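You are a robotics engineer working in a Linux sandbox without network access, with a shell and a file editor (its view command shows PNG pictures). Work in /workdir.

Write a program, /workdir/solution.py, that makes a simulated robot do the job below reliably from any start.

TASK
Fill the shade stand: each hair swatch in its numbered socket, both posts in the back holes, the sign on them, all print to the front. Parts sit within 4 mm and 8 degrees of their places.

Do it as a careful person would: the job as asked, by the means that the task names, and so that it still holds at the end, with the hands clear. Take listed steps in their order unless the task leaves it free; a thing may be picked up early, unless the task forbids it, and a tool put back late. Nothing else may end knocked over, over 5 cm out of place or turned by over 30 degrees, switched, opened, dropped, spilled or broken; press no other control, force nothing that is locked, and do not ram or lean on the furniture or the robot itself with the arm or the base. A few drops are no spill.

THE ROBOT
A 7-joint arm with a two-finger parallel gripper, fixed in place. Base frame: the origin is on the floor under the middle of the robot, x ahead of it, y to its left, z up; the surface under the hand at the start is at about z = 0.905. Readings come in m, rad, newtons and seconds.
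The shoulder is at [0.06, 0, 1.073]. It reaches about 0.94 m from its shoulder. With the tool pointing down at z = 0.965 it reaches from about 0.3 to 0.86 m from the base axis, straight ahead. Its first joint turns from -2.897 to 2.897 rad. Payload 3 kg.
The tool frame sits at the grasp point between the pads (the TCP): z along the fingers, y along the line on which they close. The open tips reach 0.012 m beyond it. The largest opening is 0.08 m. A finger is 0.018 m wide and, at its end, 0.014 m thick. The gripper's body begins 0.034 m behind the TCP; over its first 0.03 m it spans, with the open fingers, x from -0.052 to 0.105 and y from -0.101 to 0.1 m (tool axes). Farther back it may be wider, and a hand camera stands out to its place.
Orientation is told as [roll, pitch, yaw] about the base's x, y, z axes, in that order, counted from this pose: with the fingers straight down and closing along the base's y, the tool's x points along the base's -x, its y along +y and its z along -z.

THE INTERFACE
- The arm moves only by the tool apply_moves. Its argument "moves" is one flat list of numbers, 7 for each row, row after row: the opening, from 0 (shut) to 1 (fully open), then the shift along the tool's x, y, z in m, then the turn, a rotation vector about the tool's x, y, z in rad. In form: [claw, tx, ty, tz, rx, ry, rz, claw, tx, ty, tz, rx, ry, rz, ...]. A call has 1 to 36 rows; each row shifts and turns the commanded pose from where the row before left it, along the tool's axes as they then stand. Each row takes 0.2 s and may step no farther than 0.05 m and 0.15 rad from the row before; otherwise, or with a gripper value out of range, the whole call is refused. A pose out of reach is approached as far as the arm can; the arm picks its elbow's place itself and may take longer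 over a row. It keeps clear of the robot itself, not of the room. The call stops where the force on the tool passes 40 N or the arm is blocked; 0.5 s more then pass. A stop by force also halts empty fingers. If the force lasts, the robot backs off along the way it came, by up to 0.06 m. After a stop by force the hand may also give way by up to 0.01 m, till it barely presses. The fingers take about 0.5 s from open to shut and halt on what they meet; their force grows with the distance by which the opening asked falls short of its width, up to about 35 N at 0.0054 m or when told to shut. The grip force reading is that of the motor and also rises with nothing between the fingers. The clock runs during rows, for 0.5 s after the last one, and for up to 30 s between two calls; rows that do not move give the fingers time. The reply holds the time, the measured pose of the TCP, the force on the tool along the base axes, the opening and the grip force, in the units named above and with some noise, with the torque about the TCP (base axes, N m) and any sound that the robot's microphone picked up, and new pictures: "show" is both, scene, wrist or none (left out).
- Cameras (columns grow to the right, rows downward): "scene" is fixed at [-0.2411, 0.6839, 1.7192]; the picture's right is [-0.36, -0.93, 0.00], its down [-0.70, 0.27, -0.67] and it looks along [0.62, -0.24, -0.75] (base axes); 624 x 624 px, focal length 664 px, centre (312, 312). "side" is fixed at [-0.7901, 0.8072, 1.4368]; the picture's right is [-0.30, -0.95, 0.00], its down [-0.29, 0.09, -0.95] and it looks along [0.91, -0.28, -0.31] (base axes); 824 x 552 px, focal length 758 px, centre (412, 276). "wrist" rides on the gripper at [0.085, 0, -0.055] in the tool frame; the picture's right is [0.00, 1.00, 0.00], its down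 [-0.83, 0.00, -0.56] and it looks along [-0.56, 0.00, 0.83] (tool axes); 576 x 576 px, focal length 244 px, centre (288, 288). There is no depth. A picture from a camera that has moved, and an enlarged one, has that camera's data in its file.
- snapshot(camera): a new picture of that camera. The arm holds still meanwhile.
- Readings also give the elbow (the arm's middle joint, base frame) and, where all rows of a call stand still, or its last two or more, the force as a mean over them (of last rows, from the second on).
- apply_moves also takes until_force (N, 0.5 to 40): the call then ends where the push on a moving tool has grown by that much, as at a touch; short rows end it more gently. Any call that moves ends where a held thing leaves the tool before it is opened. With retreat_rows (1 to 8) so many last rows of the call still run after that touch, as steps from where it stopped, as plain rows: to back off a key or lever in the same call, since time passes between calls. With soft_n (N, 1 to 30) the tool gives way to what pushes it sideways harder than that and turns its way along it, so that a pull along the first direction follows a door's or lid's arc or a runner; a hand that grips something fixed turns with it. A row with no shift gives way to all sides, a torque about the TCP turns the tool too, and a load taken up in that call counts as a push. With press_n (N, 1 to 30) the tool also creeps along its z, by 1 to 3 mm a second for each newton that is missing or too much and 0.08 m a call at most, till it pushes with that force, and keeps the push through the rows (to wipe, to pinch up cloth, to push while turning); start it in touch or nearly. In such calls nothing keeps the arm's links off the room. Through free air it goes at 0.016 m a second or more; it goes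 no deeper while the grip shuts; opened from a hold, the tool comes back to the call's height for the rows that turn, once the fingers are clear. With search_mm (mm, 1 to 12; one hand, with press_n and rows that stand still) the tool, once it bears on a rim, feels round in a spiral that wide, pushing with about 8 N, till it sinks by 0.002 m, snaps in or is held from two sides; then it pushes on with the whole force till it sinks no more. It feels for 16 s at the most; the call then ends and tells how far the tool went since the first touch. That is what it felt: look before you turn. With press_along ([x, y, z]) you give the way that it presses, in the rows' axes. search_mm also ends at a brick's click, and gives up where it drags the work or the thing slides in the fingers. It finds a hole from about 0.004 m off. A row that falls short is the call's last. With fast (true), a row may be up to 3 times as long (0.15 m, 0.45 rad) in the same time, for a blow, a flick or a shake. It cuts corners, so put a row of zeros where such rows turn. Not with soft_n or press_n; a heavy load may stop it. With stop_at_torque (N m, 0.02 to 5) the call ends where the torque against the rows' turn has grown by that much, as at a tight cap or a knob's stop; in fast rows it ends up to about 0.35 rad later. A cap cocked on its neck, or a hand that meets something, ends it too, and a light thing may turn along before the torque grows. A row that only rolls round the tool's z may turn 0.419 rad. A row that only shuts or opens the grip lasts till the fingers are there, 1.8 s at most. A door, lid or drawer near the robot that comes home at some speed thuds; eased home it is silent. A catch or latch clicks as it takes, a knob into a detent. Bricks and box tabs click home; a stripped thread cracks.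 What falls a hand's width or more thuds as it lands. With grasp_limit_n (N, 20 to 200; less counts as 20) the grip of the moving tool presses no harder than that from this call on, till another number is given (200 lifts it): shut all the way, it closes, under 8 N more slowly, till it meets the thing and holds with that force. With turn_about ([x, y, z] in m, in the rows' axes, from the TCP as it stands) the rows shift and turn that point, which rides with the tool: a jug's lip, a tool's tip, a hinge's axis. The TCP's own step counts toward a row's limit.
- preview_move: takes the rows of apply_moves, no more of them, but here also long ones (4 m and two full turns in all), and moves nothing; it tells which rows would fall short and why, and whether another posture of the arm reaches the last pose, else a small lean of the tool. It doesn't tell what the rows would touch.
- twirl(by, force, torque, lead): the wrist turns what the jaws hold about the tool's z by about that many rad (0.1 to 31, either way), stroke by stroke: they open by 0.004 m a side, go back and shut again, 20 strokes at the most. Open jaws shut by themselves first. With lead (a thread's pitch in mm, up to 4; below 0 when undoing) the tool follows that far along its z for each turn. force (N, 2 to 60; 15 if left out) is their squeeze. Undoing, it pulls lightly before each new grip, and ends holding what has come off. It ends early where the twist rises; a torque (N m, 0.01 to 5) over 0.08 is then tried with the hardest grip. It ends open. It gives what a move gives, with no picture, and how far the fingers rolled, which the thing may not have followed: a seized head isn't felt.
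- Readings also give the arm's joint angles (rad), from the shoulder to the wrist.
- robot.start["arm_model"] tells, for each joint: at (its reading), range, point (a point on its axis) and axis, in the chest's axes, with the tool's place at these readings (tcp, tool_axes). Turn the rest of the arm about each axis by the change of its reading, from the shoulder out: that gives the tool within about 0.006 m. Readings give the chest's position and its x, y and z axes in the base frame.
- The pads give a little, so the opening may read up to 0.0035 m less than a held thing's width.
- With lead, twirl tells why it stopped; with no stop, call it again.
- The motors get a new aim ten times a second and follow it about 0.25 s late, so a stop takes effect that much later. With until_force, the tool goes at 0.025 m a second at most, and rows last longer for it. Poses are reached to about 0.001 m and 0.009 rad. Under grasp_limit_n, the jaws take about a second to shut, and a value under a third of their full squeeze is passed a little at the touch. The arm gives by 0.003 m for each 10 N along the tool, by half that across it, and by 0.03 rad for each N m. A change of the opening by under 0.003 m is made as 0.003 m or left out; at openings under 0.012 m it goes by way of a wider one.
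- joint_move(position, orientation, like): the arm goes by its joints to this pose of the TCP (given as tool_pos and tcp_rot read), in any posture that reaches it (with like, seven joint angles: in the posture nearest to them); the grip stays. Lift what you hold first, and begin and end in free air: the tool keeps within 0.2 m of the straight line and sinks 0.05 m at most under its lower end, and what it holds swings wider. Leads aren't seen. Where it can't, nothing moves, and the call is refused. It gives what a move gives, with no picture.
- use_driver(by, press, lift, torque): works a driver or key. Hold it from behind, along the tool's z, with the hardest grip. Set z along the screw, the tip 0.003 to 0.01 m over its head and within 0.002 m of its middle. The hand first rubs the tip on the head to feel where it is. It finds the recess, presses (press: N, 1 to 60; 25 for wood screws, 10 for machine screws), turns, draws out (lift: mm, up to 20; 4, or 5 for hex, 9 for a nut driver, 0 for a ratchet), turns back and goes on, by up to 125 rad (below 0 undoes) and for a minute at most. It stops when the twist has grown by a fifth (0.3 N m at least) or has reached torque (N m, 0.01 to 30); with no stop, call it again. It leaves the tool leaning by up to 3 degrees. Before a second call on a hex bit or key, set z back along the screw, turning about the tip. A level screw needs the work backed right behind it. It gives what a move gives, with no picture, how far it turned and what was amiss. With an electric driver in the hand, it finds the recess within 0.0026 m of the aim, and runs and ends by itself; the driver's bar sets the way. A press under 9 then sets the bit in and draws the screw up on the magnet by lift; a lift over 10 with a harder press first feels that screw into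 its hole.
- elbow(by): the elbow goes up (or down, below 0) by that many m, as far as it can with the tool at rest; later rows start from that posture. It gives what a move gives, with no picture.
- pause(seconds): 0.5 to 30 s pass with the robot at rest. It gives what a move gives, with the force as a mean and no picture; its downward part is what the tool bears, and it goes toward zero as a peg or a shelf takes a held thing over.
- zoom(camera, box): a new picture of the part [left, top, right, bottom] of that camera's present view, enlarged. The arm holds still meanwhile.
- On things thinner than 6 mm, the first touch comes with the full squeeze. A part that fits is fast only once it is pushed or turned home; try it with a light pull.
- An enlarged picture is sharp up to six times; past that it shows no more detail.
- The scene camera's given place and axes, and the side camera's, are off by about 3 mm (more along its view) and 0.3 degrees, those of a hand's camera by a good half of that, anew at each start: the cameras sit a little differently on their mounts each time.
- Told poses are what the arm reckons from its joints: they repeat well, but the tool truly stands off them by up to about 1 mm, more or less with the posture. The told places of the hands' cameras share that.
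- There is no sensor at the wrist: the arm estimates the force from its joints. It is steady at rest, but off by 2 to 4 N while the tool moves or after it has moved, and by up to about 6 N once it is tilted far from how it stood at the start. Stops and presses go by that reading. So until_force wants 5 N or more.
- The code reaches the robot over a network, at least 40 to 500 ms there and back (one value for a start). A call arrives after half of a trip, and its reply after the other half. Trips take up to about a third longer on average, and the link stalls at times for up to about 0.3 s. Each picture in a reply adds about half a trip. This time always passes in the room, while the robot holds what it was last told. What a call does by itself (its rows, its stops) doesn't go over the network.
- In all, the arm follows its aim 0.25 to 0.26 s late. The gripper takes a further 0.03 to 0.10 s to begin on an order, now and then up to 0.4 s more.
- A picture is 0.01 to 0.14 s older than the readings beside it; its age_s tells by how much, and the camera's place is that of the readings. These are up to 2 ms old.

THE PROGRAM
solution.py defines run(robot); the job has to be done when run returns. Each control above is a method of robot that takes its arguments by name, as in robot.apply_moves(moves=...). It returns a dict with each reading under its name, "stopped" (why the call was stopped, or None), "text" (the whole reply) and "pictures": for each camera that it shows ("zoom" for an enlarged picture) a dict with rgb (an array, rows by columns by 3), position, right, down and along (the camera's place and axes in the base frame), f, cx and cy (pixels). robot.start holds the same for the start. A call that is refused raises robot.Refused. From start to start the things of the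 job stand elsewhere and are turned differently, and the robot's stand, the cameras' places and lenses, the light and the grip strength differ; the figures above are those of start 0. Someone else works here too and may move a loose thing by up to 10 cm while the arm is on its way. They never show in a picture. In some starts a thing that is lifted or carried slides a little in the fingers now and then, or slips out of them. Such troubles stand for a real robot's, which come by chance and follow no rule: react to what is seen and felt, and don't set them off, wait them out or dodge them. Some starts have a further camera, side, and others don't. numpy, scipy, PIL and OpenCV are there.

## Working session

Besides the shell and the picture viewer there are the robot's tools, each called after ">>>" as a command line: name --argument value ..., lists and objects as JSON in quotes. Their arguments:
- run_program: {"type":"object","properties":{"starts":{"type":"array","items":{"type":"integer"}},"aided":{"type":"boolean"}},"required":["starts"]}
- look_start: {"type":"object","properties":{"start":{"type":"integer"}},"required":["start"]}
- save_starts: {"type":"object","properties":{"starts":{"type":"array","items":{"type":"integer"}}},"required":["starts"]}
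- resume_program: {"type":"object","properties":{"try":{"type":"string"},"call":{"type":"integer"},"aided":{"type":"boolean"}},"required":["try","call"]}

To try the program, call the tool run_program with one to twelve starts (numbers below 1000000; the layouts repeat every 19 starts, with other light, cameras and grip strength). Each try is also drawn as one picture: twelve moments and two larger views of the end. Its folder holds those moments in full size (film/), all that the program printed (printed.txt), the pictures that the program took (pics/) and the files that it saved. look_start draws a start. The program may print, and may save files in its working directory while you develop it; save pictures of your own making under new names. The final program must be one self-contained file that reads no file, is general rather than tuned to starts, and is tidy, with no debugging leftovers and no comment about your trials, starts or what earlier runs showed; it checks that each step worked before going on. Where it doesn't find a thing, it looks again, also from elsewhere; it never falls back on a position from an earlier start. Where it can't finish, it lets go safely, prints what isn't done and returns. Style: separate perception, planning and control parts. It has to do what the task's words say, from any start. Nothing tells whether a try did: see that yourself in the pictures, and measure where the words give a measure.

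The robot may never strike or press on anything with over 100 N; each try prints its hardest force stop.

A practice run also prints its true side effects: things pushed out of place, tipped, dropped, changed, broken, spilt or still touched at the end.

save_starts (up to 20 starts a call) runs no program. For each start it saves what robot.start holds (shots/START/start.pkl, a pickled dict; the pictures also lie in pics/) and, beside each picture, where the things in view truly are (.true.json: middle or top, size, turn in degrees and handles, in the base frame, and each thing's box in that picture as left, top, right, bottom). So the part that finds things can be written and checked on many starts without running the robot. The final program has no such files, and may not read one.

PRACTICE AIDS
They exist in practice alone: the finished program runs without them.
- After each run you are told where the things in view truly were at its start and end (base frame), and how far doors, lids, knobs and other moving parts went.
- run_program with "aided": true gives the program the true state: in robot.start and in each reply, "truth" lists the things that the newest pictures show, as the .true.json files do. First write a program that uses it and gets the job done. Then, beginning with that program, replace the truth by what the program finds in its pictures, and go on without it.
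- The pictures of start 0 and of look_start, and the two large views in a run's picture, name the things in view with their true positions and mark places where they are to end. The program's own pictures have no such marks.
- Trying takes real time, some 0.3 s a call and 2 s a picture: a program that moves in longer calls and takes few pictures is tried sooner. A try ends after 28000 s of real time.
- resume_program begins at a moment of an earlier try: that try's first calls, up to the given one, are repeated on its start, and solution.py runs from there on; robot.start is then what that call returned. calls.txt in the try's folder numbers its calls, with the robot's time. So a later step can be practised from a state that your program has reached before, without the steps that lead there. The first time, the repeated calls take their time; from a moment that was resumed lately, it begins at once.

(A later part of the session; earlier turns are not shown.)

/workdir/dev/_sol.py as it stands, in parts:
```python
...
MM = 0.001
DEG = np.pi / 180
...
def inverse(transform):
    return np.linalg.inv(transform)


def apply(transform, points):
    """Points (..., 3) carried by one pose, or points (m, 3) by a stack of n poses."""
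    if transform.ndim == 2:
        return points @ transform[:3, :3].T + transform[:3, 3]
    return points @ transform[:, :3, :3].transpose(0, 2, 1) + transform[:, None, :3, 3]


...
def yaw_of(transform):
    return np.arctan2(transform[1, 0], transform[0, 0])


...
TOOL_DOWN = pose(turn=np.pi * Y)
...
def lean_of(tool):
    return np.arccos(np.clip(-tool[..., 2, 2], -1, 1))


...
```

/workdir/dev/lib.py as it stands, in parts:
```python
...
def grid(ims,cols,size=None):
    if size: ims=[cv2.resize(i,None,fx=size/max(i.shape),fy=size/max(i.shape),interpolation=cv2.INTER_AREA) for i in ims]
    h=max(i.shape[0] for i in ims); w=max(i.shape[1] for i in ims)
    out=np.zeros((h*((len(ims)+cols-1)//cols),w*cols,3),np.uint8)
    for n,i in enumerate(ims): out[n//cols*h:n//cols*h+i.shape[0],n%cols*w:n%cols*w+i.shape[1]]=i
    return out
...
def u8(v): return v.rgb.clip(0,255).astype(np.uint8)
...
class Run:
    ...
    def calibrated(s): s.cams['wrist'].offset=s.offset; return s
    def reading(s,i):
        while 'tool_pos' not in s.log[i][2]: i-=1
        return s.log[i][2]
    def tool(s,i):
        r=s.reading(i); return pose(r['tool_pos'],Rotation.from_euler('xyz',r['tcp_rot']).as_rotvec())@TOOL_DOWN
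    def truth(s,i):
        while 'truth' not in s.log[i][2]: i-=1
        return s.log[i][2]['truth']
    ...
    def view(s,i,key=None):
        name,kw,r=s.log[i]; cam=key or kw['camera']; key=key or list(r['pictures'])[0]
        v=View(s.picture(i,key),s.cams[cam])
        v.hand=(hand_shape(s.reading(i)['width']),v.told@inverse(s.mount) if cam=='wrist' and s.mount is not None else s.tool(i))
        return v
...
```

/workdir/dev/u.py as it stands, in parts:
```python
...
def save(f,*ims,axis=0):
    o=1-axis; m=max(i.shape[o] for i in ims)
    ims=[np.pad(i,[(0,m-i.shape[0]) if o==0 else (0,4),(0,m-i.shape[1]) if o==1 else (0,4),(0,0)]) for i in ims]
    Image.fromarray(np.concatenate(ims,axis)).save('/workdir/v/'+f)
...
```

>>> run_program --starts '[1,2,5,6,8,15,16,17,18]' --aided true

```text
start 1: the program ran to its end; ended at 750 s after 475 calls; force stops 0; side effects: none; picture: runs/012_start1/film.png
truly, at the start (base frame, m): black hair swatch middle [0.613, 0.081, 0.952], turned -61.0 degrees; brown hair swatch middle [0.174, 0.519, 0.952], turned -46.0 degrees; red hair swatch middle [0.67, 0.163, 0.952], turned -61.0 degrees; orange hair swatch middle [0.208, 0.613, 0.952], turned -46.0 degrees; gold hair swatch middle [0.113, 0.582, 0.952], turned -46.0 degrees; cream hair swatch middle [0.592, 0.12, 0.952], turned -61.0 degrees; grey hair swatch middle [0.239, 0.581, 0.952], turned -46.0 degrees; pink hair swatch middle [0.634, 0.043, 0.952], turned -61.0 degrees; purple hair swatch middle [0.205, 0.487, 0.952], turned -46.0 degrees; blue hair swatch middle [0.57, 0.158, 0.952], turned -61.0 degrees; teal hair swatch middle [0.692, 0.125, 0.952], turned -61.0 degrees; green hair swatch middle [0.143, 0.551, 0.952],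 turned -46.0 degrees; gold sign post middle [0.178, 0.645, 0.972], turned -46.0 degrees; gold sign post middle [0.713, 0.086, 0.972], turned -61.0 degrees; black shade sign middle [0.411, 0.259, 0.93], turned -38.0 degrees; black shade stand middle [0.445, 0.374, 0.935], turned -45.0 degrees
truly, at the end (base frame, m): black hair swatch middle [0.339, 0.43, 0.96], turned -45.0 degrees; brown hair swatch middle [0.371, 0.398, 0.96], turned -45.0 degrees; red hair swatch middle [0.404, 0.365, 0.96], turned -45.0 degrees; orange hair swatch middle [0.436, 0.333, 0.96], turned -45.0 degrees; gold hair swatch middle [0.469, 0.3, 0.96], turned -45.0 degrees; cream hair swatch middle [0.501, 0.268, 0.96], turned -45.0 degrees; grey hair swatch middle [0.372, 0.464, 0.99], turned -45.0 degrees; pink hair swatch middle [0.404, 0.432, 0.99], turned -45.0 degrees; purple hair swatch middle [0.437, 0.399, 0.99], turned -45.0 degrees; blue hair swatch middle [0.469, 0.366, 0.99], turned -45.0 degrees; teal hair swatch middle [0.502, 0.334, 0.99], turned -45.0 degrees; green hair swatch middle [0.534, 0.302, 0.99], turned -45.0 degrees; gold sign post middle [0.407, 0.478, 1.003], turned 45.0 degrees; gold sign post middle [0.549, 0.337, 1.003], turned 45.0 degrees; black shade sign middle [0.478, 0.408, 1.071], turned -45.0 degrees; black shade stand middle [0.445, 0.374, 0.935], turned -45.0 degrees
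The stand is filled.
cpu 37.9 calls 477

start 2: the program ran to its end; ended at 767 s after 476 calls; force stops 0; side effects: none; picture: runs/012_start2/film.png
truly, at the start (base frame, m): black hair swatch middle [0.562, 0.089, 0.952], turned -46.0 degrees; brown hair swatch middle [0.158, 0.522, 0.952], turned -27.0 degrees; red hair swatch middle [0.596, 0.184, 0.952], turned -46.0 degrees; orange hair swatch middle [0.159, 0.622, 0.952], turned -27.0 degrees; gold hair swatch middle [0.079, 0.561, 0.952], turned -27.0 degrees; cream hair swatch middle [0.531, 0.121, 0.952], turned -46.0 degrees; grey hair swatch middle [0.198, 0.602, 0.952], turned -27.0 degrees; pink hair swatch middle [0.592, 0.058, 0.952], turned -46.0 degrees; purple hair swatch middle [0.197, 0.502, 0.952], turned -27.0 degrees; blue hair swatch middle [0.501, 0.153, 0.952], turned -46.0 degrees; teal hair swatch middle [0.626, 0.152, 0.952], turned -46.0 degrees; green hair swatch middle [0.119, 0.542, 0.952], turned -27.0 degrees; gold sign post middle [0.12, 0.642, 0.972], turned -27.0 degrees; gold sign post middle [0.657, 0.12, 0.972], turned -46.0 degrees; black shade sign middle [0.312, 0.325, 0.93], turned -52.0 degrees; wooden swatch holder middle [0.159, 0.572, 0.916], turned -27.0 degrees
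truly, at the end (base frame, m): black hair swatch middle [0.303, 0.467, 0.96], turned -45.0 degrees; brown hair swatch middle [0.336, 0.434, 0.96], turned -45.0 degrees; red hair swatch middle [0.368, 0.402, 0.96], turned -45.0 degrees; orange hair swatch middle [0.401, 0.369, 0.96], turned -45.0 degrees; gold hair swatch middle [0.433, 0.337, 0.96], turned -45.0 degrees; cream hair swatch middle [0.466, 0.304, 0.96], turned -45.0 degrees; grey hair swatch middle [0.336, 0.5, 0.99], turned -45.0 degrees; pink hair swatch middle [0.369, 0.467, 0.99], turned -45.0 degrees; purple hair swatch middle [0.401, 0.435, 0.99], turned -45.0 degrees; blue hair swatch middle [0.434, 0.402, 0.99], turned -45.0 degrees; teal hair swatch middle [0.466, 0.37, 0.99], turned -45.0 degrees; green hair swatch middle [0.499, 0.337, 0.99], turned -45.0 degrees; gold sign post middle [0.372, 0.514, 1.003], turned 45.0 degrees; gold sign post middle [0.513, 0.372, 1.003], turned 45.0 degrees; black shade sign middle [0.443, 0.444, 1.071], turned -45.0 degrees; wooden swatch holder middle [0.158, 0.572, 0.916], turned -27.0 degrees
The stand is filled.
cpu 35.9 calls 478

start 5: the program ran to its end; ended at 997 s after 499 calls; force stops 0; side effects: none; picture: runs/012_start5/film.png
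truly, at the start (base frame, m): black hair swatch middle [0.684, 0.165, 0.952], turned -15.0 degrees; brown hair swatch middle [0.269, 0.539, 0.952], turned -46.0 degrees; red hair swatch middle [0.665, 0.264, 0.952], turned -15.0 degrees; orange hair swatch middle [0.303, 0.633, 0.952], turned -46.0 degrees; gold hair swatch middle [0.208, 0.602, 0.952], turned -46.0 degrees; cream hair swatch middle [0.641, 0.177, 0.952], turned -15.0 degrees; grey hair swatch middle [0.334, 0.602, 0.952], turned -46.0 degrees; pink hair swatch middle [0.726, 0.154, 0.952], turned -15.0 degrees; purple hair swatch middle [0.3, 0.507, 0.952], turned -46.0 degrees; blue hair swatch middle [0.599, 0.188, 0.952], turned -15.0 degrees; teal hair swatch middle [0.707, 0.252, 0.952], turned -15.0 degrees; green hair swatch middle [0.239, 0.57, 0.952], turned -46.0 degrees; gold sign post middle [0.272, 0.665, 0.972], turned -46.0 degrees; gold sign post middle [0.75, 0.241, 0.972], turned -15.0 degrees; black shade sign middle [0.449, 0.355, 0.93], turned -38.0 degrees; wooden swatch holder middle [0.286, 0.586, 0.916], turned -46.0 degrees
truly, at the end (base frame, m): black hair swatch middle [0.409, 0.502, 0.96], turned -45.0 degrees; brown hair swatch middle [0.442, 0.469, 0.96], turned -45.0 degrees; red hair swatch middle [0.474, 0.437, 0.96], turned -44.0 degrees; orange hair swatch middle [0.507, 0.404, 0.96], turned -45.0 degrees; gold hair swatch middle [0.539, 0.372, 0.96], turned -45.0 degrees; cream hair swatch middle [0.572, 0.339, 0.96], turned -45.0 degrees; grey hair swatch middle [0.442, 0.535, 0.99], turned -45.0 degrees; pink hair swatch middle [0.475, 0.502, 0.99], turned -45.0 degrees; purple hair swatch middle [0.508, 0.47, 0.99], turned -45.0 degrees; blue hair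 swatch middle [0.54, 0.437, 0.99], turned -45.0 degrees; teal hair swatch middle [0.573, 0.405, 0.99], turned -45.0 degrees; green hair swatch middle [0.605, 0.372, 0.99], turned -45.0 degrees; gold sign post middle [0.478, 0.548, 1.003], turned -45.0 degrees; gold sign post middle [0.62, 0.407, 1.003], turned 45.0 degrees; black shade sign middle [0.63, 0.549, 0.918], turned -21.0 degrees; wooden swatch holder middle [0.286, 0.586, 0.916], turned -46.0 degrees
sign: it would not go in; looking again.
Not done: sign is not in its place.
cpu 38.0 calls 501

start 6: the program ran to its end; ended at 803 s after 482 calls; force stops 0; side effects: none; picture: runs/012_start6/film.png
truly, at the start (base frame, m): black hair swatch middle [0.602, 0.052, 0.952], turned -16.0 degrees; brown hair swatch middle [0.138, 0.451, 0.952], turned -37.0 degrees; red hair swatch middle [0.584, 0.15, 0.952], turned -16.0 degrees; orange hair swatch middle [0.158, 0.549, 0.952], turned -37.0 degrees; gold hair swatch middle [0.068, 0.505, 0.952], turned -37.0 degrees; cream hair swatch middle [0.559, 0.064, 0.952], turned -16.0 degrees; grey hair swatch middle [0.193, 0.523, 0.952], turned -37.0 degrees; pink hair swatch middle [0.644, 0.04, 0.952], turned -16.0 degrees; purple hair swatch middle [0.173, 0.425, 0.952], turned -37.0 degrees; blue hair swatch middle [0.517, 0.076, 0.952], turned -16.0 degrees; teal hair swatch middle [0.626, 0.138, 0.952], turned -16.0 degrees; green hair swatch middle [0.103, 0.478, 0.952], turned -37.0 degrees; gold sign post middle [0.123, 0.576, 0.972], turned -37.0 degrees; gold sign post middle [0.668, 0.126, 0.972], turned -16.0 degrees; black shade sign middle [0.345, 0.224, 0.93], turned -34.0 degrees; wooden swatch holder middle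 [0.593, 0.101, 0.916], turned -16.0 degrees
truly, at the end (base frame, m): black hair swatch middle [0.303, 0.395, 0.96], turned -45.0 degrees; brown hair swatch middle [0.335, 0.363, 0.96], turned -45.0 degrees; red hair swatch middle [0.369, 0.33, 0.96], turned -45.0 degrees; orange hair swatch middle [0.401, 0.298, 0.96], turned -45.0 degrees; gold hair swatch middle [0.22, 0.4, 0.927], turned -37.0 degrees; cream hair swatch middle [0.466, 0.233, 0.96], turned -45.0 degrees; grey hair swatch middle [0.336, 0.429, 0.99], turned -45.0 degrees; pink hair swatch middle [0.369, 0.397, 0.99], turned -45.0 degrees; purple hair swatch middle [0.402, 0.364, 0.99], turned -45.0 degrees; blue hair swatch middle [0.434, 0.331, 0.99], turned -45.0 degrees; teal hair swatch middle [0.466, 0.298, 0.99], turned -45.0 degrees; green hair swatch middle [0.499, 0.266, 0.99], turned -44.0 degrees; gold sign post middle [0.372, 0.443, 1.003], turned 45.0 degrees; gold sign post middle [0.514, 0.301, 1.003], turned 45.0 degrees; black shade sign middle [0.442, 0.372, 1.071], turned -45.0 degrees; wooden swatch holder middle [0.593, 0.101, 0.916], turned -16.0 degrees
swatch 5: it slipped out of the fingers; looking again.
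Not done: swatch 5 is not in its place.
cpu 35.7 calls 484

start 8: the program ran to its end; ended at 785 s after 469 calls; force stops 0; side effects: none; picture: runs/012_start8/film.png
truly, at the start (base frame, m): black hair swatch middle [0.534, 0.261, 0.952], turned -69.0 degrees; brown hair swatch middle [0.097, 0.631, 0.952], turned -42.0 degrees; red hair swatch middle [0.602, 0.334, 0.952], turned -69.0 degrees; orange hair swatch middle [0.124, 0.727, 0.952], turned -42.0 degrees; gold hair swatch middle [0.031, 0.69, 0.952], turned -42.0 degrees; cream hair swatch middle [0.518, 0.302, 0.952], turned -69.0 degrees; grey hair swatch middle [0.157, 0.698, 0.952], turned -42.0 degrees; pink hair swatch middle [0.549, 0.22, 0.952], turned -69.0 degrees; purple hair swatch middle [0.129, 0.601, 0.952], turned -42.0 degrees; blue hair swatch middle [0.502, 0.343, 0.952], turned -69.0 degrees; teal hair swatch middle [0.618, 0.293, 0.952], turned -69.0 degrees; green hair swatch middle [0.064, 0.66, 0.952], turned -42.0 degrees; gold sign post middle [0.091, 0.756, 0.972], turned -42.0 degrees; gold sign post middle [0.633, 0.252, 0.972], turned -69.0 degrees; black shade sign middle [0.245, 0.442, 0.93], turned -44.0 degrees; wooden swatch holder middle [0.11, 0.679, 0.916], turned -42.0 degrees
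truly, at the end (base frame, m): black hair swatch middle [0.268, 0.573, 0.96], turned -45.0 degrees; brown hair swatch middle [0.3, 0.54, 0.96], turned -45.0 degrees; red hair swatch middle [0.333, 0.507, 0.96], turned -45.0 degrees; orange hair swatch middle [0.365, 0.475, 0.96], turned -45.0 degrees; gold hair swatch middle [0.398, 0.443, 0.96], turned -45.0 degrees; cream hair swatch middle [0.431, 0.41, 0.96], turned -45.0 degrees; grey hair swatch middle [0.301, 0.606, 0.99], turned -45.0 degrees; pink hair swatch middle [0.334, 0.573, 0.99], turned -45.0 degrees; purple hair swatch middle [0.366, 0.54, 0.99], turned -45.0 degrees; blue hair swatch middle [0.399, 0.508, 0.99], turned -45.0 degrees; teal hair swatch middle [0.431, 0.476, 0.99], turned -46.0 degrees; green hair swatch middle [0.464, 0.443, 0.99], turned -45.0 degrees; gold sign post middle [0.336, 0.62, 1.003], turned -45.0 degrees; gold sign post middle [0.478, 0.478, 1.003], turned -45.0 degrees; black shade sign middle [0.407, 0.549, 1.071], turned -45.0 degrees; wooden swatch holder middle [0.111, 0.679, 0.916], turned -42.0 degrees
The stand is filled.
cpu 41.7 calls 471

start 15: the program ran to its end; ended at 751 s after 464 calls; force stops 0; side effects: none; picture: runs/012_start15/film.png
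truly, at the start (base frame, m): black hair swatch middle [0.583, 0.305, 0.952], turned -37.0 degrees; brown hair swatch middle [0.167, 0.68, 0.952], turned -23.0 degrees; red hair swatch middle [0.602, 0.403, 0.952], turned -37.0 degrees; orange hair swatch middle [0.161, 0.78, 0.952], turned -23.0 degrees; gold hair swatch middle [0.086, 0.713, 0.952], turned -23.0 degrees; cream hair swatch middle [0.548, 0.331, 0.952], turned -37.0 degrees; grey hair swatch middle [0.202, 0.763, 0.952], turned -23.0 degrees; pink hair swatch middle [0.618, 0.278, 0.952], turned -37.0 degrees; purple hair swatch middle [0.208, 0.663, 0.952], turned -23.0 degrees; blue hair swatch middle [0.513, 0.358, 0.952], turned -37.0 degrees; teal hair swatch middle [0.637, 0.377, 0.952], turned -37.0 degrees; green hair swatch middle [0.126, 0.696, 0.952], turned -23.0 degrees; gold sign post middle [0.12, 0.796, 0.972], turned -23.0 degrees; gold sign post middle [0.672, 0.35, 0.972], turned -37.0 degrees; black shade sign middle [0.301, 0.467, 0.93], turned -48.0 degrees; wooden swatch holder middle [0.592, 0.354, 0.916], turned -37.0 degrees
truly, at the end (base frame, m): black hair swatch middle [0.303, 0.608, 0.96], turned -45.0 degrees; brown hair swatch middle [0.336, 0.575, 0.96], turned -45.0 degrees; red hair swatch middle [0.368, 0.543, 0.96], turned -45.0 degrees; orange hair swatch middle [0.401, 0.51, 0.96], turned -45.0 degrees; gold hair swatch middle [0.433, 0.477, 0.96], turned -45.0 degrees; cream hair swatch middle [0.466, 0.444, 0.96], turned -45.0 degrees; grey hair swatch middle [0.337, 0.64, 0.99], turned -45.0 degrees; pink hair swatch middle [0.369, 0.608, 0.99], turned -45.0 degrees; purple hair swatch middle [0.402, 0.576, 0.99], turned -45.0 degrees; blue hair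 swatch middle [0.434, 0.543, 0.99], turned -45.0 degrees; teal hair swatch middle [0.466, 0.511, 0.99], turned -45.0 degrees; green hair swatch middle [0.499, 0.478, 0.99], turned -45.0 degrees; gold sign post middle [0.568, 0.429, 0.972], turned -128.0 degrees; gold sign post middle [0.513, 0.514, 1.003], turned 45.0 degrees; black shade sign middle [0.301, 0.467, 0.93], turned -48.0 degrees; wooden swatch holder middle [0.592, 0.354, 0.916], turned -37.0 degrees
left post: it slipped out of the fingers; looking again.
Not done: left post is not in its place; sign is not in its place.
cpu 168.8 calls 466

start 16: the program ran to its end; ended at 678 s after 462 calls; force stops 0; side effects: none; picture: runs/012_start16/film.png
truly, at the start (base frame, m): black hair swatch middle [0.543, 0.155, 0.952], turned -34.0 degrees; brown hair swatch middle [0.122, 0.541, 0.952], turned -55.0 degrees; red hair swatch middle [0.556, 0.254, 0.952], turned -34.0 degrees; orange hair swatch middle [0.17, 0.629, 0.952], turned -55.0 degrees; gold hair swatch middle [0.071, 0.613, 0.952], turned -55.0 degrees; cream hair swatch middle [0.506, 0.179, 0.952], turned -34.0 degrees; grey hair swatch middle [0.195, 0.593, 0.952], turned -55.0 degrees; pink hair swatch middle [0.579, 0.13, 0.952], turned -34.0 degrees; purple hair swatch middle [0.147, 0.505, 0.952], turned -55.0 degrees; blue hair swatch middle [0.469, 0.204, 0.952], turned -34.0 degrees; teal hair swatch middle [0.593, 0.229, 0.952], turned -34.0 degrees; green hair swatch middle [0.096, 0.577, 0.952], turned -55.0 degrees; gold sign post middle [0.144, 0.665, 0.972], turned -55.0 degrees; gold sign post middle [0.629, 0.205, 0.972], turned -34.0 degrees; black shade sign middle [0.271, 0.282, 0.93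], turned -43.0 degrees; wooden swatch holder middle [0.146, 0.585, 0.916], turned -55.0 degrees
truly, at the end (base frame, m): black hair swatch middle [0.233, 0.467, 0.96], turned -45.0 degrees; brown hair swatch middle [0.265, 0.434, 0.96], turned -45.0 degrees; red hair swatch middle [0.298, 0.401, 0.96], turned -45.0 degrees; orange hair swatch middle [0.33, 0.369, 0.96], turned -45.0 degrees; gold hair swatch middle [0.363, 0.337, 0.96], turned -45.0 degrees; cream hair swatch middle [0.395, 0.304, 0.96], turned -45.0 degrees; grey hair swatch middle [0.266, 0.5, 0.99], turned -45.0 degrees; pink hair swatch middle [0.298, 0.467, 0.99], turned -45.0 degrees; purple hair swatch middle [0.33, 0.434, 0.99], turned -45.0 degrees; blue hair swatch middle [0.363, 0.402, 0.99], turned -45.0 degrees; teal hair swatch middle [0.395, 0.369, 0.99], turned -45.0 degrees; green hair swatch middle [0.428, 0.337, 0.99], turned -45.0 degrees; gold sign post middle [0.301, 0.514, 1.003], turned -45.0 degrees; gold sign post middle [0.443, 0.373, 1.003], turned 45.0 degrees; black shade sign middle [0.372, 0.443, 1.071], turned -45.0 degrees; wooden swatch holder middle [0.146, 0.585, 0.916], turned -55.0 degrees
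The stand is filled.
cpu 35.2 calls 464

start 17: the program ran to its end; ended at 948 s after 566 calls; force stops 1, the hardest at 41 N; side effects: none; picture: runs/012_start17/film.png
truly, at the start (base frame, m): black hair swatch middle [0.666, 0.18, 0.952], turned -44.0 degrees; brown hair swatch middle [0.174, 0.581, 0.952], turned -56.0 degrees; red hair swatch middle [0.697, 0.275, 0.952], turned -44.0 degrees; orange hair swatch middle [0.224, 0.667, 0.952], turned -56.0 degrees; gold hair swatch middle [0.125, 0.654, 0.952], turned -56.0 degrees; cream hair swatch middle [0.634, 0.211, 0.952], turned -44.0 degrees; grey hair swatch middle [0.249, 0.631, 0.952], turned -56.0 degrees; pink hair swatch middle [0.697, 0.149, 0.952], turned -44.0 degrees; purple hair swatch middle [0.199, 0.544, 0.952], turned -56.0 degrees; blue hair swatch middle [0.602, 0.241, 0.952], turned -44.0 degrees; teal hair swatch middle [0.728, 0.245, 0.952], turned -44.0 degrees; green hair swatch middle [0.15, 0.617, 0.952], turned -56.0 degrees; gold sign post middle [0.2, 0.704, 0.972], turned -56.0 degrees; gold sign post middle [0.76, 0.214, 0.972], turned -44.0 degrees; black shade sign middle [0.396, 0.317, 0.93], turned -34.0 degrees; black shade stand middle [0.445, 0.445, 0.935], turned -45.0 degrees
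truly, at the end (base frame, m): black hair swatch middle [0.339, 0.501, 0.96], turned -45.0 degrees; brown hair swatch middle [0.371, 0.47, 0.96], turned -44.0 degrees; red hair swatch middle [0.404, 0.436, 0.96], turned -45.0 degrees; orange hair swatch middle [0.436, 0.404, 0.96], turned -45.0 degrees; gold hair swatch middle [0.125, 0.654, 0.952], turned -56.0 degrees; cream hair swatch middle [0.502, 0.339, 0.96], turned -45.0 degrees; grey hair swatch middle [0.372, 0.535, 0.99], turned -45.0 degrees; pink hair swatch middle [0.404, 0.502, 0.99], turned -45.0 degrees; purple hair swatch middle [0.437, 0.47, 0.99], turned -45.0 degrees; blue hair swatch middle [0.469, 0.438, 0.99], turned -45.0 degrees; teal hair swatch middle [0.502, 0.405, 0.99], turned -45.0 degrees; green hair swatch middle [0.534, 0.373, 0.99], turned -45.0 degrees; gold sign post middle [0.2, 0.705, 0.972], turned -58.0 degrees; gold sign post middle [0.213, 0.604, 0.917], turned -120.0 degrees; black shade sign middle [0.396, 0.317, 0.93], turned -34.0 degrees; black shade stand middle [0.445, 0.445, 0.935], turned -45.0 degrees
truly, parts that move: second purple clip jaw turns from 0 (shut) to 28 (open) degrees: -0 at the start, -0 to -0 on the way, -0 at the end; first purple clip jaw turns from 0 (shut) to 28 (open) degrees: -0 at the start, -0 to -0 on the way, -0 at the end
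left post: it slipped out of the fingers; looking again.
swatch 5: the fingers met something; looking again.
swatch 5: the fingers met something; looking again.
right post: it would not go in; looking again.
swatch 5: the fingers met something; looking again.
swatch 5: the fingers met something; looking again.
swatch 5: the fingers met something; looking again.
swatch 5: the fingers met something; looking again.
swatch 5: the fingers met something; looking again.
swatch 5: the fingers met something; looking again.
Not done: swatch 5 is not in its place; left post is not in its place; right post is not in its place; sign is not in its place.
cpu 45.2 calls 568

start 18: the program ran to its end; ended at 679 s after 492 calls; force stops 0; side effects: none; picture: runs/012_start18/film.png
truly, at the start (base frame, m): black hair swatch middle [0.638, 0.081, 0.952], turned -37.0 degrees; brown hair swatch middle [0.178, 0.524, 0.952], turned -54.0 degrees; red hair swatch middle [0.656, 0.179, 0.952], turned -37.0 degrees; orange hair swatch middle [0.225, 0.613, 0.952], turned -54.0 degrees; gold hair swatch middle [0.127, 0.596, 0.952], turned -54.0 degrees; cream hair swatch middle [0.602, 0.107, 0.952], turned -37.0 degrees; grey hair swatch middle [0.251, 0.577, 0.952], turned -54.0 degrees; pink hair swatch middle [0.673, 0.055, 0.952], turned -37.0 degrees; purple hair swatch middle [0.204, 0.489, 0.952], turned -54.0 degrees; blue hair swatch middle [0.567, 0.134, 0.952], turned -37.0 degrees; teal hair swatch middle [0.691, 0.153, 0.952], turned -37.0 degrees; green hair swatch middle [0.152, 0.56, 0.952], turned -54.0 degrees; gold sign post middle [0.199, 0.649, 0.972], turned -54.0 degrees; gold sign post middle [0.727, 0.127, 0.972], turned -37.0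 degrees; black shade sign middle [0.397, 0.255, 0.93], turned -39.0 degrees; black shade stand middle [0.445, 0.374, 0.935], turned -45.0 degrees
truly, at the end (base frame, m): black hair swatch middle [0.339, 0.431, 0.96], turned -45.0 degrees; brown hair swatch middle [0.371, 0.399, 0.96], turned -45.0 degrees; red hair swatch middle [0.404, 0.366, 0.96], turned -45.0 degrees; orange hair swatch middle [0.436, 0.334, 0.96], turned -45.0 degrees; gold hair swatch middle [0.469, 0.301, 0.96], turned -45.0 degrees; cream hair swatch middle [0.501, 0.269, 0.96], turned -45.0 degrees; grey hair swatch middle [0.372, 0.465, 0.99], turned -45.0 degrees; pink hair swatch middle [0.673, 0.055, 0.952], turned -37.0 degrees; purple hair swatch middle [0.437, 0.4, 0.99], turned -45.0 degrees; blue hair swatch middle [0.469, 0.367, 0.99], turned -45.0 degrees; teal hair swatch middle [0.502, 0.335, 0.99], turned -45.0 degrees; green hair swatch middle [0.535, 0.302, 0.99], turned -45.0 degrees; gold sign post middle [0.407, 0.478, 1.003], turned -46.0 degrees; gold sign post middle [0.727, 0.127, 0.972], turned -39.0 degrees; black shade sign middle [0.397, 0.255, 0.93], turned -39.0 degrees; black shade stand middle [0.445, 0.374, 0.935], turned -45.0 degrees
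right post: it slipped out of the fingers; looking again.
swatch 8: the fingers met something; looking again.
swatch 8: the fingers met something; looking again.
swatch 8: the fingers met something; looking again.
swatch 8: the fingers met something; looking again.
swatch 8: the fingers met something; looking again.
swatch 8: the fingers met something; looking again.
swatch 8: the fingers met something; looking again.
swatch 8: the fingers met something; looking again.
Not done: swatch 8 is not in its place; right post is not in its place; sign is not in its place.
cpu 39.5 calls 494
```

```bash
cd /workdir/dev; cat > slip.py <<'E'
"""slip.py GLOB: context of slips"""
from lib import *
for d in sorted(glob.glob('/workdir/runs/'+sys.argv[1])):
    R=Run(d); st=R.stand
    for i,(name,kw,r) in enumerate(R.log):
        if name=='apply_moves' and kw['moves'][0]==0 and r['width']<0.005 and R.reading(i-1)['width']>0.005:
            print(os.path.basename(d),i,(r['stopped'] or '')[:150],[l for l in r['text'].split('\n') if 'hear' in l or 'sound' in l])
            for j in range(i-3,i+1):
                n,k,q=R.log[j]
                if n=='apply_moves': print('    ',j,'/'.join(q['who'][3:6]),len(k['moves'])//7,'t',round(q['time'],1),(apply(inverse(st),R.tool(j)[:3,3])/MM).round(0),f"lean {lean_of(R.tool(j))/DEG:.0f} w {q['width']*1000:.1f} gf {q['gripper_force']:.0f} F {np.round(q['contact_force'],0)}")
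E
python slip.py '012*'; python tl.py 012_start5 440 492 | cut -c1-170
```

```text
012_start15 418 stopped in row 6: the held thing left the tool; the commanded pose is now the measured one []
     416 take/follow/send 9 t 685.0 [197.  26. 116.] lean 1 w 36.0 gf 0 F [-1. -0.  1.]
     417 take/set_opening/send 1 t 686.0 [197.  26. 116.] lean 1 w 11.9 gf 30 F [-1. -1.  1.]
     418 put/move/follow 14 t 687.7 [197.  26. 166.] lean 1 w 0.0 gf 23 F [ 0. -1. -0.]
012_start17 270 stopped in row 6: the held thing left the tool; the commanded pose is now the measured one []
     268 take/follow/send 9 t 416.5 [-358.   11.  108.] lean 1 w 36.0 gf 0 F [ 1. -0. -1.]
     269 take/set_opening/send 1 t 417.5 [-357.   11.  108.] lean 1 w 11.9 gf 38 F [ 0. -1. -1.]
     270 put/move/follow 6 t 419.2 [-357.   11.  160.] lean 1 w 0.0 gf 29 F [ 0. -1. -1.]
012_start18 344 stopped in row 6: the held thing left the tool; the commanded pose is now the measured one []
     342 take/follow/send 9 t 506.3 [375.  23. 108.] lean 0 w 36.1 gf 0 F [ 2.  1. -0.]
     343 take/set_opening/send 1 t 507.3 [375.  23. 108.] lean 0 w 12.1 gf 24 F [ 1.  0. -0.]
     344 put/move/follow 17 t 508.9 [375.  23. 161.] lean 0 w 0.0 gf 19 F [-1.  0. -2.]
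012_start6 310 stopped in row 14: the held thing left the tool; the commanded pose is now the measured one ['heard: thud']
     307 take/set_opening/send 1 t 499.5 [-358. -124.   76.] lean 0 w 10.1 gf 40 F [-2.  1.  1.]
     308 put/move/follow 13 t 502.9 [-358. -124.  204.] lean 0 w 10.1 gf 40 F [ 0. -0. -0.]
     310 put/move/follow 22 t 507.2 [-103.  -71.  203.] lean 0 w 0.0 gf 31 F [-2.  2.  1.]
440 complete/step/put/move 20  [  46.4 -122.   238.3] lean 22 w 22.1 F 3 
441 complete/step/put/move 10  [ -0.8  47.7 238.2] lean 0 w 22.1 F 2 
442 complete/step/put/insert/move 8 {'until_force': 10} [  0.3  46.7 206.5] lean 0 w 22.1 F 2 
443 complete/step/put/insert/aim zoom
      fit aim [-0.1 -0.1 -0.4] [ 0.   0.2 -0. ] 1.0 at [ -0.1  46.7 169.7]
444 complete/step/put/insert/move 3 {'until_force': 10} [  0.5  47.  200.8] lean 0 w 22.1 F 2 
445 complete/step/put/insert/move 13 {'until_force': 15} [  0.5  47.  197.2] lean 0 w 22.1 F 2 stopped in row 8: the force on the tool changed by as much as was asked; th
446 complete/step/put/insert/press_down 10 {'press_n': 14} [  0.2  46.7 197.2] lean 0 w 22.1 F 12 
447 complete/step/put/insert/press_down 1  [  0.5  47.2 197.2] lean 0 w 22.1 F 7 
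448 complete/step/put/insert/press_down 10 {'press_n': 14, 'search_mm': 3} [  1.1  45.5 197.3] lean 0 w 22.1 F 7 
449 complete/step/put/insert/press_down 1  [  0.6  44.6 197.1] lean 0 w 22.1 F 4 
450 complete/step/put/insert/feel_slide/move 12  [ 12.7  47.9 225.1] lean 0 w 22.1 F 2 
451 complete/step/put/insert/feel_slide/move 18 {'until_force': 8} [ 13.1  47.5 197.3] lean 0 w 22.1 F 1 stopped in row 18: the force on the tool changed by as much as wa
452 complete/step/put/insert/feel_slide/move 4  [ 12.9  47.5 210.8] lean 0 w 22.1 F 4 
453 complete/step/put/insert/move 4 {'until_force': 10} [ -0.1  47.  207.5] lean 0 w 22.1 F 3 
454 complete/step/put/insert/aim zoom
      fit aim [-0.2  0.  -0.9] [-0.   0.3 -0. ] 1.0 at [ -0.5  46.9 170.2]
455 complete/step/put/insert/move 4 {'until_force': 10} [  0.5  47.  201.4] lean 0 w 22.1 F 2 
456 complete/step/put/insert/move 14 {'until_force': 15} [  0.8  47.4 197.2] lean 1 w 22.1 F 1 stopped in row 8: the force on the tool changed by as much as was asked; th
457 complete/step/put/insert/press_down 10 {'press_n': 14} [  0.8  47.2 197.1] lean 0 w 22.1 F 13 
458 complete/step/put/insert/press_down 1  [  0.5  46.8 197.2] lean 0 w 22.1 F 7 
459 complete/step/put/insert/press_down 10 {'press_n': 14, 'search_mm': 3} [  0.4  44.6 197.4] lean 1 w 22.1 F 6 
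460 complete/step/put/insert/press_down 1  [  1.   43.9 197.3] lean 1 w 22.1 F 4 
461 complete/step/put/insert/feel_slide/move 12  [ 13.4  46.9 224.6] lean 0 w 22.1 F 2 
462 complete/step/put/insert/feel_slide/move 1  [ 13.5  46.8 226.6] lean 0 w 22.1 F 2 
463 complete/step/put/insert/feel_slide/move 19 {'until_force': 8} [ 12.9  47.3 197.3] lean 0 w 22.1 F 1 stopped in row 19: the force on the tool changed by as much as wa
464 complete/step/put/insert/feel_slide/move 4  [ 13.3  47.2 211.2] lean 0 w 22.1 F 3 
465 complete/step/put/insert/move 4 {'until_force': 10} [ -0.2  47.2 206.6] lean 0 w 22.1 F 2 
466 complete/step/put/insert/aim zoom
      fit aim [-0.2 -0.2 -0.3] [ 0.   0.3 -0. ] 1.0 at [ -0.6  47.  170. ]
467 complete/step/put/insert/move 4 {'until_force': 10} [ -0.   47.2 200.5] lean 0 w 22.1 F 1 
468 complete/step/put/insert/move 13 {'until_force': 15} [  1.2  47.8 197.2] lean 0 w 22.1 F 1 stopped in row 8: the force on the tool changed by as much as was asked; th
469 complete/step/put/insert/press_down 10 {'press_n': 14} [  1.   47.7 197.1] lean 0 w 22.1 F 12 
470 complete/step/put/insert/press_down 1  [  0.7  46.9 197. ] lean 0 w 22.1 F 7 
471 complete/step/put/insert/press_down 10 {'press_n': 14, 'search_mm': 3} [ -1.3  46.3 197.3] lean 0 w 22.1 F 7 
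472 complete/step/put/insert/press_down 1  [ -1.2  46.3 197.3] lean 0 w 22.1 F 4 
473 complete/step/put/insert/feel_slide/move 12  [ 12.3  47.6 223.8] lean 1 w 22.1 F 2 
474 complete/step/put/insert/feel_slide/move 1  [ 13.9  46.7 227.7] lean 0 w 22.1 F 2 
475 complete/step/put/insert/feel_slide/move 20 {'until_force': 8} [ 13.3  47.2 197.1] lean 0 w 22.1 F 0 stopped in row 20: the force on the tool changed by as much as wa
476 complete/step/put/insert/feel_slide/move 4  [ 13.3  46.9 210.8] lean 0 w 22.1 F 2 
477 complete/step/put_aside 36 {'until_force': 6} [ 14.2  47.3 197.2] lean 0 w 22.1 F 2 stopped in row 6: the force on the tool changed by as much as was asked; the comma
478 complete/step/put_aside/back_off/set_opening 1  [ 13.3  46.5 197.4] lean 0 w 38.0 F 1 
479 complete/step/put_aside/back_off 5  [ 13.9  46.4 238.9] lean 0 w 38.0 F 1 
481 complete/step/relocate/view/go 18  [ 73.7  87.4 246.6] lean 0 w 38.0 F 1 
482 complete/step/relocate/view snapshot
484 complete/step/relocate/view/go 6  [-95.4  41.1 205.9] lean 0 w 38.0 F 1 
485 complete/step/relocate/view snapshot
487 complete/step/relocate/view/go 6  [123.4  41.4 206. ] lean 0 w 38.0 F 1 
488 complete/step/relocate/view snapshot
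490 complete/step/relocate/view/go 18  [-45.9  57.5 226.4] lean 0 w 38.0 F 1 
491 complete/step/relocate/view snapshot
```

```bash
cd /workdir/dev; cat > k36.py <<'E'
from lib import *
for d in sorted(glob.glob('/workdir/runs/01[0-2]*')):
    R=Run(d); st=R.stand; out=[]
    for i,(name,kw,r) in enumerate(R.log):
        if name=='apply_moves' and 'take' in r['who'] and 'set_opening' in r['who'] and kw['moves'][0]==0:
            T=R.tool(i); t=min(R.truth(i),key=lambda t:np.linalg.norm(np.array(t['centre'][:2])-T[:2,3]))
            if 'post' in t['name']:
                dy=(yaw_of(T@TOOL_DOWN)/DEG-t['yaw']+45)%90-45; c=apply(inverse(T),np.r_[t['centre'][:2],T[2,3]])/MM
                n=R.reading(i+1)
                out.append(f"[{i} z{(T[2,3]-t['centre'][2])/MM+62.5:.0f} l{lean_of(T)/DEG:.0f} dy{dy:.0f} x{c[0]:.1f} y{c[1]:.1f} w{r['width']*1000:.1f} g{r['gripper_force']:.0f}>{n['width']*1000:.1f}]")
    print(d[-10:],' '.join(out))
E
python k36.py
```

```text
010_start0 [301 z108 l1 dy0 x0.1 y-0.6 w12.2 g36>12.2] [321 z108 l21 dy0 x0.0 y-0.5 w12.2 g35>12.2]
10_start10 [297 z108 l5 dy-0 x0.1 y-0.6 w11.9 g42>11.9] [317 z109 l1 dy0 x-0.2 y-0.8 w11.9 g42>11.9]
10_start11 [306 z107 l0 dy-0 x0.6 y0.3 w12.0 g38>12.0] [326 z108 l1 dy-0 x0.5 y-0.7 w12.0 g38>12.0]
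10_start12 [301 z108 l0 dy-0 x-1.2 y-0.7 w12.0 g39>12.0] [325 z109 l0 dy-0 x-0.4 y-0.3 w12.0 g39>12.0]
10_start13 [295 z107 l0 dy-0 x-0.4 y-0.3 w12.0 g32>12.0] [315 z108 l0 dy-0 x-0.3 y-0.4 w12.0 g32>12.0]
010_start2 [299 z108 l1 dy0 x-0.3 y-0.3 w12.0 g39>12.0] [319 z108 l0 dy0 x-1.0 y-0.4 w12.0 g39>11.0]
010_start3 [341 z104 l0 dy1 x2.9 y0.4 w11.9 g40>11.9] [361 z105 l0 dy-0 x3.2 y0.3 w11.9 g40>11.9]
010_start4 [303 z108 l0 dy-0 x-0.4 y-0.4 w12.0 g43>12.0] [323 z108 l1 dy-0 x1.1 y-0.9 w12.0 g43>12.0]
010_start5 [299 z108 l1 dy0 x-0.0 y0.1 w12.0 g43>12.0] [319 z108 l0 dy0 x0.5 y-0.6 w12.0 g43>12.0]
010_start9 [296 z110 l0 dy-0 x2.4 y-0.1 w12.0 g29>12.0] [316 z110 l10 dy0 x2.0 y0.4 w12.0 g29>12.0]
011_start0 [328 z102 l20 dy0 x-0.4 y-0.5 w12.2 g35>12.2] [411 z110 l40 dy-1 x1.2 y0.1 w12.2 g34>12.2] [474 z109 l1 dy-0 x0.6 y0.5 w12.2 g36>12.2] [502 z110 l25 dy-0 x1.0 y0.6 w12.2 g36>12.2] [535 z110 l1 dy-0 x0.3 y0.0 w12.2 g35>12.2] [570 z109 l1 dy0 x0.0 y-0.1 w12.2 g35>12.2]
11_start12 [317 z101 l1 dy-0 x0.0 y-0.5 w12.0 g39>12.0] [397 z102 l1 dy0 x0.2 y-0.5 w12.0 g39>12.0] [459 z110 l1 dy-0 x0.0 y0.9 w12.0 g39>12.0] [485 z110 l5 dy0 x-0.4 y-0.7 w12.0 g39>12.0] [519 z110 l1 dy0 x-0.4 y0.4 w12.0 g39>12.0] [552 z109 l0 dy0 x0.8 y0.9 w12.0 g39>12.0]
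11_start14 [319 z101 l21 dy-0 x0.3 y0.1 w12.0 g26>12.0] [400 z102 l1 dy0 x0.3 y0.2 w12.0 g26>12.0] [462 z111 l5 dy-0 x-0.3 y0.1 w12.0 g26>12.0] [490 z110 l1 dy-0 x0.4 y-0.7 w12.0 g26>12.0]
011_start3 [313 z101 l1 dy0 x0.7 y-0.0 w11.9 g40>11.9] [399 z102 l1 dy0 x1.5 y0.7 w11.9 g40>11.9] [462 z110 l0 dy0 x1.5 y0.4 w11.9 g40>11.9] [490 z110 l1 dy1 x1.2 y-0.4 w11.9 g40>11.9] [524 z111 l1 dy-0 x1.7 y0.7 w11.9 g41>11.9] [559 z109 l1 dy0 x0.8 y0.7 w11.9 g40>11.9]
012_start1 [266 z102 l1 dy-0 x-1.1 y-0.3 w11.9 g37>11.9] [342 z102 l1 dy1 x0.6 y0.3 w11.9 g37>11.9] [397 z111 l1 dy0 x-0.1 y0.8 w11.9 g37>11.9] [419 z110 l0 dy0 x-0.7 y-0.7 w11.9 g37>11.9]
12_start15 [223 z103 l20 dy-0 x-0.7 y0.1 w11.9 g29>11.9] [417 z111 l1 dy-0 x1.5 y0.5 w11.9 g30>0.0] [440 z112 l0 dy0 x1.1 y-0.5 w11.9 g30>11.9]
12_start16 [261 z102 l1 dy-0 x0.5 y0.2 w12.0 g34>12.0] [329 z102 l0 dy0 x0.2 y0.1 w12.0 g34>12.0] [383 z110 l0 dy0 x0.3 y-0.1 w12.0 g34>12.0] [407 z111 l1 dy0 x-0.1 y0.2 w12.0 g34>12.0]
12_start17 [269 z102 l1 dy0 x2.8 y-0.6 w11.9 g38>0.0] [317 z102 l5 dy-0 x1.5 y0.4 w11.9 g38>11.9]
12_start18 [273 z103 l0 dy-0 x1.7 y-0.3 w12.1 g24>12.1] [343 z103 l0 dy-0 x-0.3 y0.1 w12.1 g24>0.0] [470 z111 l0 dy-1 x0.5 y0.5 w12.1 g24>12.1]
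012_start2 [266 z102 l0 dy-0 x0.6 y-0.4 w12.0 g39>12.0] [336 z102 l0 dy0 x1.1 y0.4 w12.0 g39>11.2] [401 z110 l0 dy0 x0.4 y-0.1 w12.0 g39>12.0] [424 z111 l0 dy0 x1.0 y-0.6 w12.0 g39>12.0]
012_start5 [269 z102 l0 dy-0 x0.2 y0.4 w12.0 g43>12.0] [336 z102 l5 dy-0 x-0.1 y-0.2 w12.0 g43>12.0] [388 z110 l0 dy0 x-0.8 y-0.1 w12.0 g43>12.0] [410 z110 l0 dy-0 x-0.8 y-0.2 w12.0 g43>12.0]
012_start6 [282 z103 l0 dy0 x-0.2 y-0.4 w12.0 g41>12.0] [355 z103 l0 dy-0 x1.6 y-0.1 w12.0 g40>12.0] [406 z110 l0 dy-1 x0.7 y-1.0 w12.0 g40>12.0] [430 z111 l0 dy0 x-0.3 y-0.1 w12.0 g41>12.0]
012_start8 [271 z102 l1 dy0 x0.4 y0.6 w12.0 g22>12.0] [340 z110 l15 dy0 x0.4 y0.3 w12.0 g22>12.0] [392 z110 l0 dy0 x-0.0 y0.7 w12.0 g22>12.0] [414 z110 l15 dy0 x0.5 y0.0 w12.0 g23>12.0]
```

```bash
cd /workdir/dev; python tl.py 012_start18 334 362 | cut -c1-170; python - <<'E'
from lib import *
R=Run('012_start18').calibrated(); R5=Run('012_start5').calibrated()
ids=[i for i in R.shots if 335<i<360][:4]
ims=[u8(R.view(i)) for i in ids]+[u8(R5.view(443)),u8(R5.view([i for i in R5.shots if i<440][-3]))]
print(ids)
save('a.png',grid(ims,3,520))
E
```

```text
334 complete/step/put/release/back_off 1  [ 67.9  13.8 148.7] lean 0 w 36.1 F 2 
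335 complete/step/glance snapshot
      fit glance [-0. -0.  0.] [-0.   0.  -0.1] 0.69 at [69.  12.1 44. ]
337 complete/step/confirm/view/go 9  [367.7 -46.7 187.5] lean 0 w 36.1 F 1 
338 complete/step/confirm/view zoom
      fit match [-0.1  0.7 -0.6] [ 0.5  0.  -0. ] 1.0 at [374.8  24.4   4.9]
340 complete/step/approach/go 13  [375.4  23.3 149. ] lean 1 w 36.1 F 1 
341 complete/step/glance snapshot
      fit glance [-0.1 -0.2  0.3] [ 0.   0.  -0.1] 0.94 at [316.  -30.2   0.3]
342 complete/step/take 9 {'until_force': 9} [374.6  23.5 108.3] lean 0 w 36.1 F 2 
343 complete/step/take/set_opening 1  [374.7  23.4 108.3] lean 0 w 12.1 F 1 
344 complete/step/put/move 17  [374.6  23.2 161.3] lean 0 w 0.0 F 2 stopped in row 6: the held thing left the tool; the commanded pose is now the measured one
345 complete/step/put_aside/back_off/set_opening 1  [374.6  23.2 161.3] lean 0 w 27.9 F 1 
346 complete/step/put_aside/back_off 5  [374.3  23.1 202.9] lean 0 w 27.9 F 3 
348 complete/step/relocate/view/go 6  [314.4  64.8 246.8] lean 0 w 27.9 F 3 
349 complete/step/relocate/view snapshot
351 complete/step/relocate/view/go 6  [263.6  19.6 206. ] lean 0 w 27.9 F 2 
352 complete/step/relocate/view snapshot
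354 complete/step/relocate/view/go 6  [484.3  19.7 205.1] lean 0 w 27.9 F 1 
355 complete/step/relocate/view snapshot
357 complete/step/relocate/view/go 12  [289.9  93.6 226.9] lean 0 w 27.9 F 2 
358 complete/step/relocate/view snapshot
360 complete/step/confirm/view/go 8  [ 335.1 -132.5  152.1] lean 0 w 27.9 F 2 
361 complete/step/confirm/view zoom
      fit match [0.  0.2 0.4] [ 0.2 -0.2  0. ] 0.97 at [388.  -65.2   6.4]
[338, 341, 349, 352]
```

View /workdir/v/a.png

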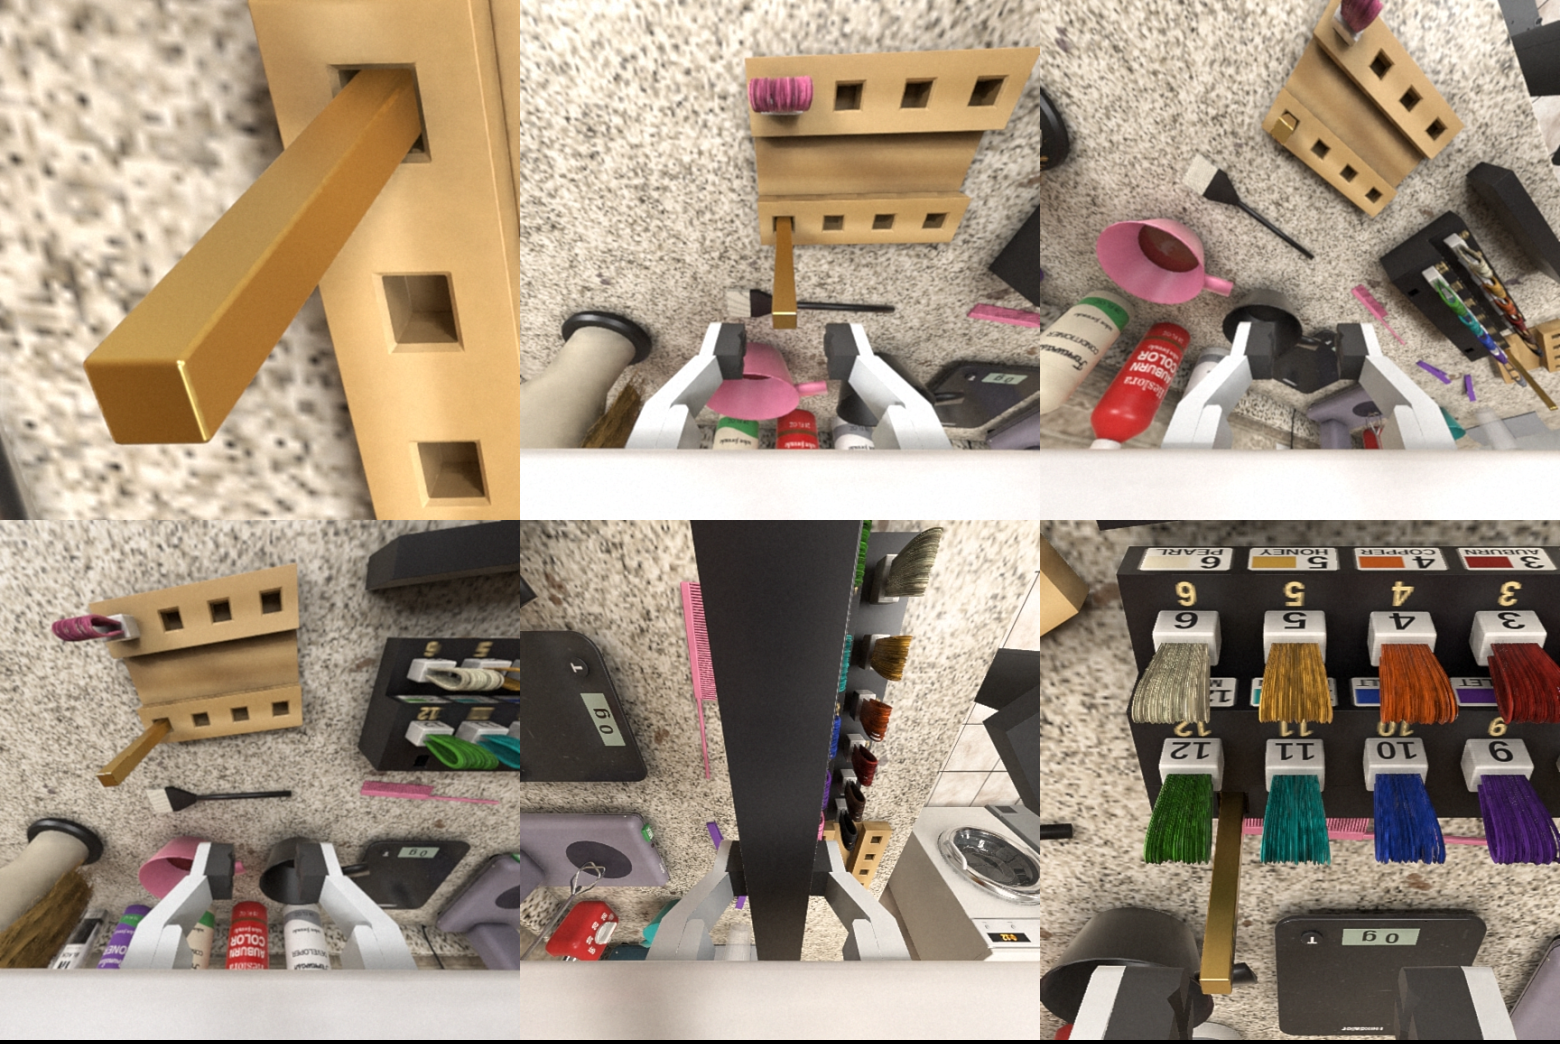

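```bash
cd /workdir; cp solution.py /tmp/sol_keep.py; sed -n 342,346p runs/012_start18/calls.txt | cut -c1-150; cat > solution.py <<'E'
def run(robot):
    r = robot.start
    for i in range(16):
        r = robot.apply_moves(moves=[0,0,0,-0.004,0,0,0], show="wrist" if i % 4 == 0 else "none")
        t = [t for t in r.get("truth", []) if "post" in t["name"] and t["centre"][0] > 0.6]
        print(i, r["tool_pos"][2], r["contact_force"], r["width"], r["gripper_force"], [x["centre"] for x in t], (r["stopped"] or "")[:50])
E
```

```text
342 506.3 s apply_moves
343 507.3 s apply_moves
344 508.9 s apply_moves
345 510.0 s apply_moves
346 511.6 s apply_moves
```

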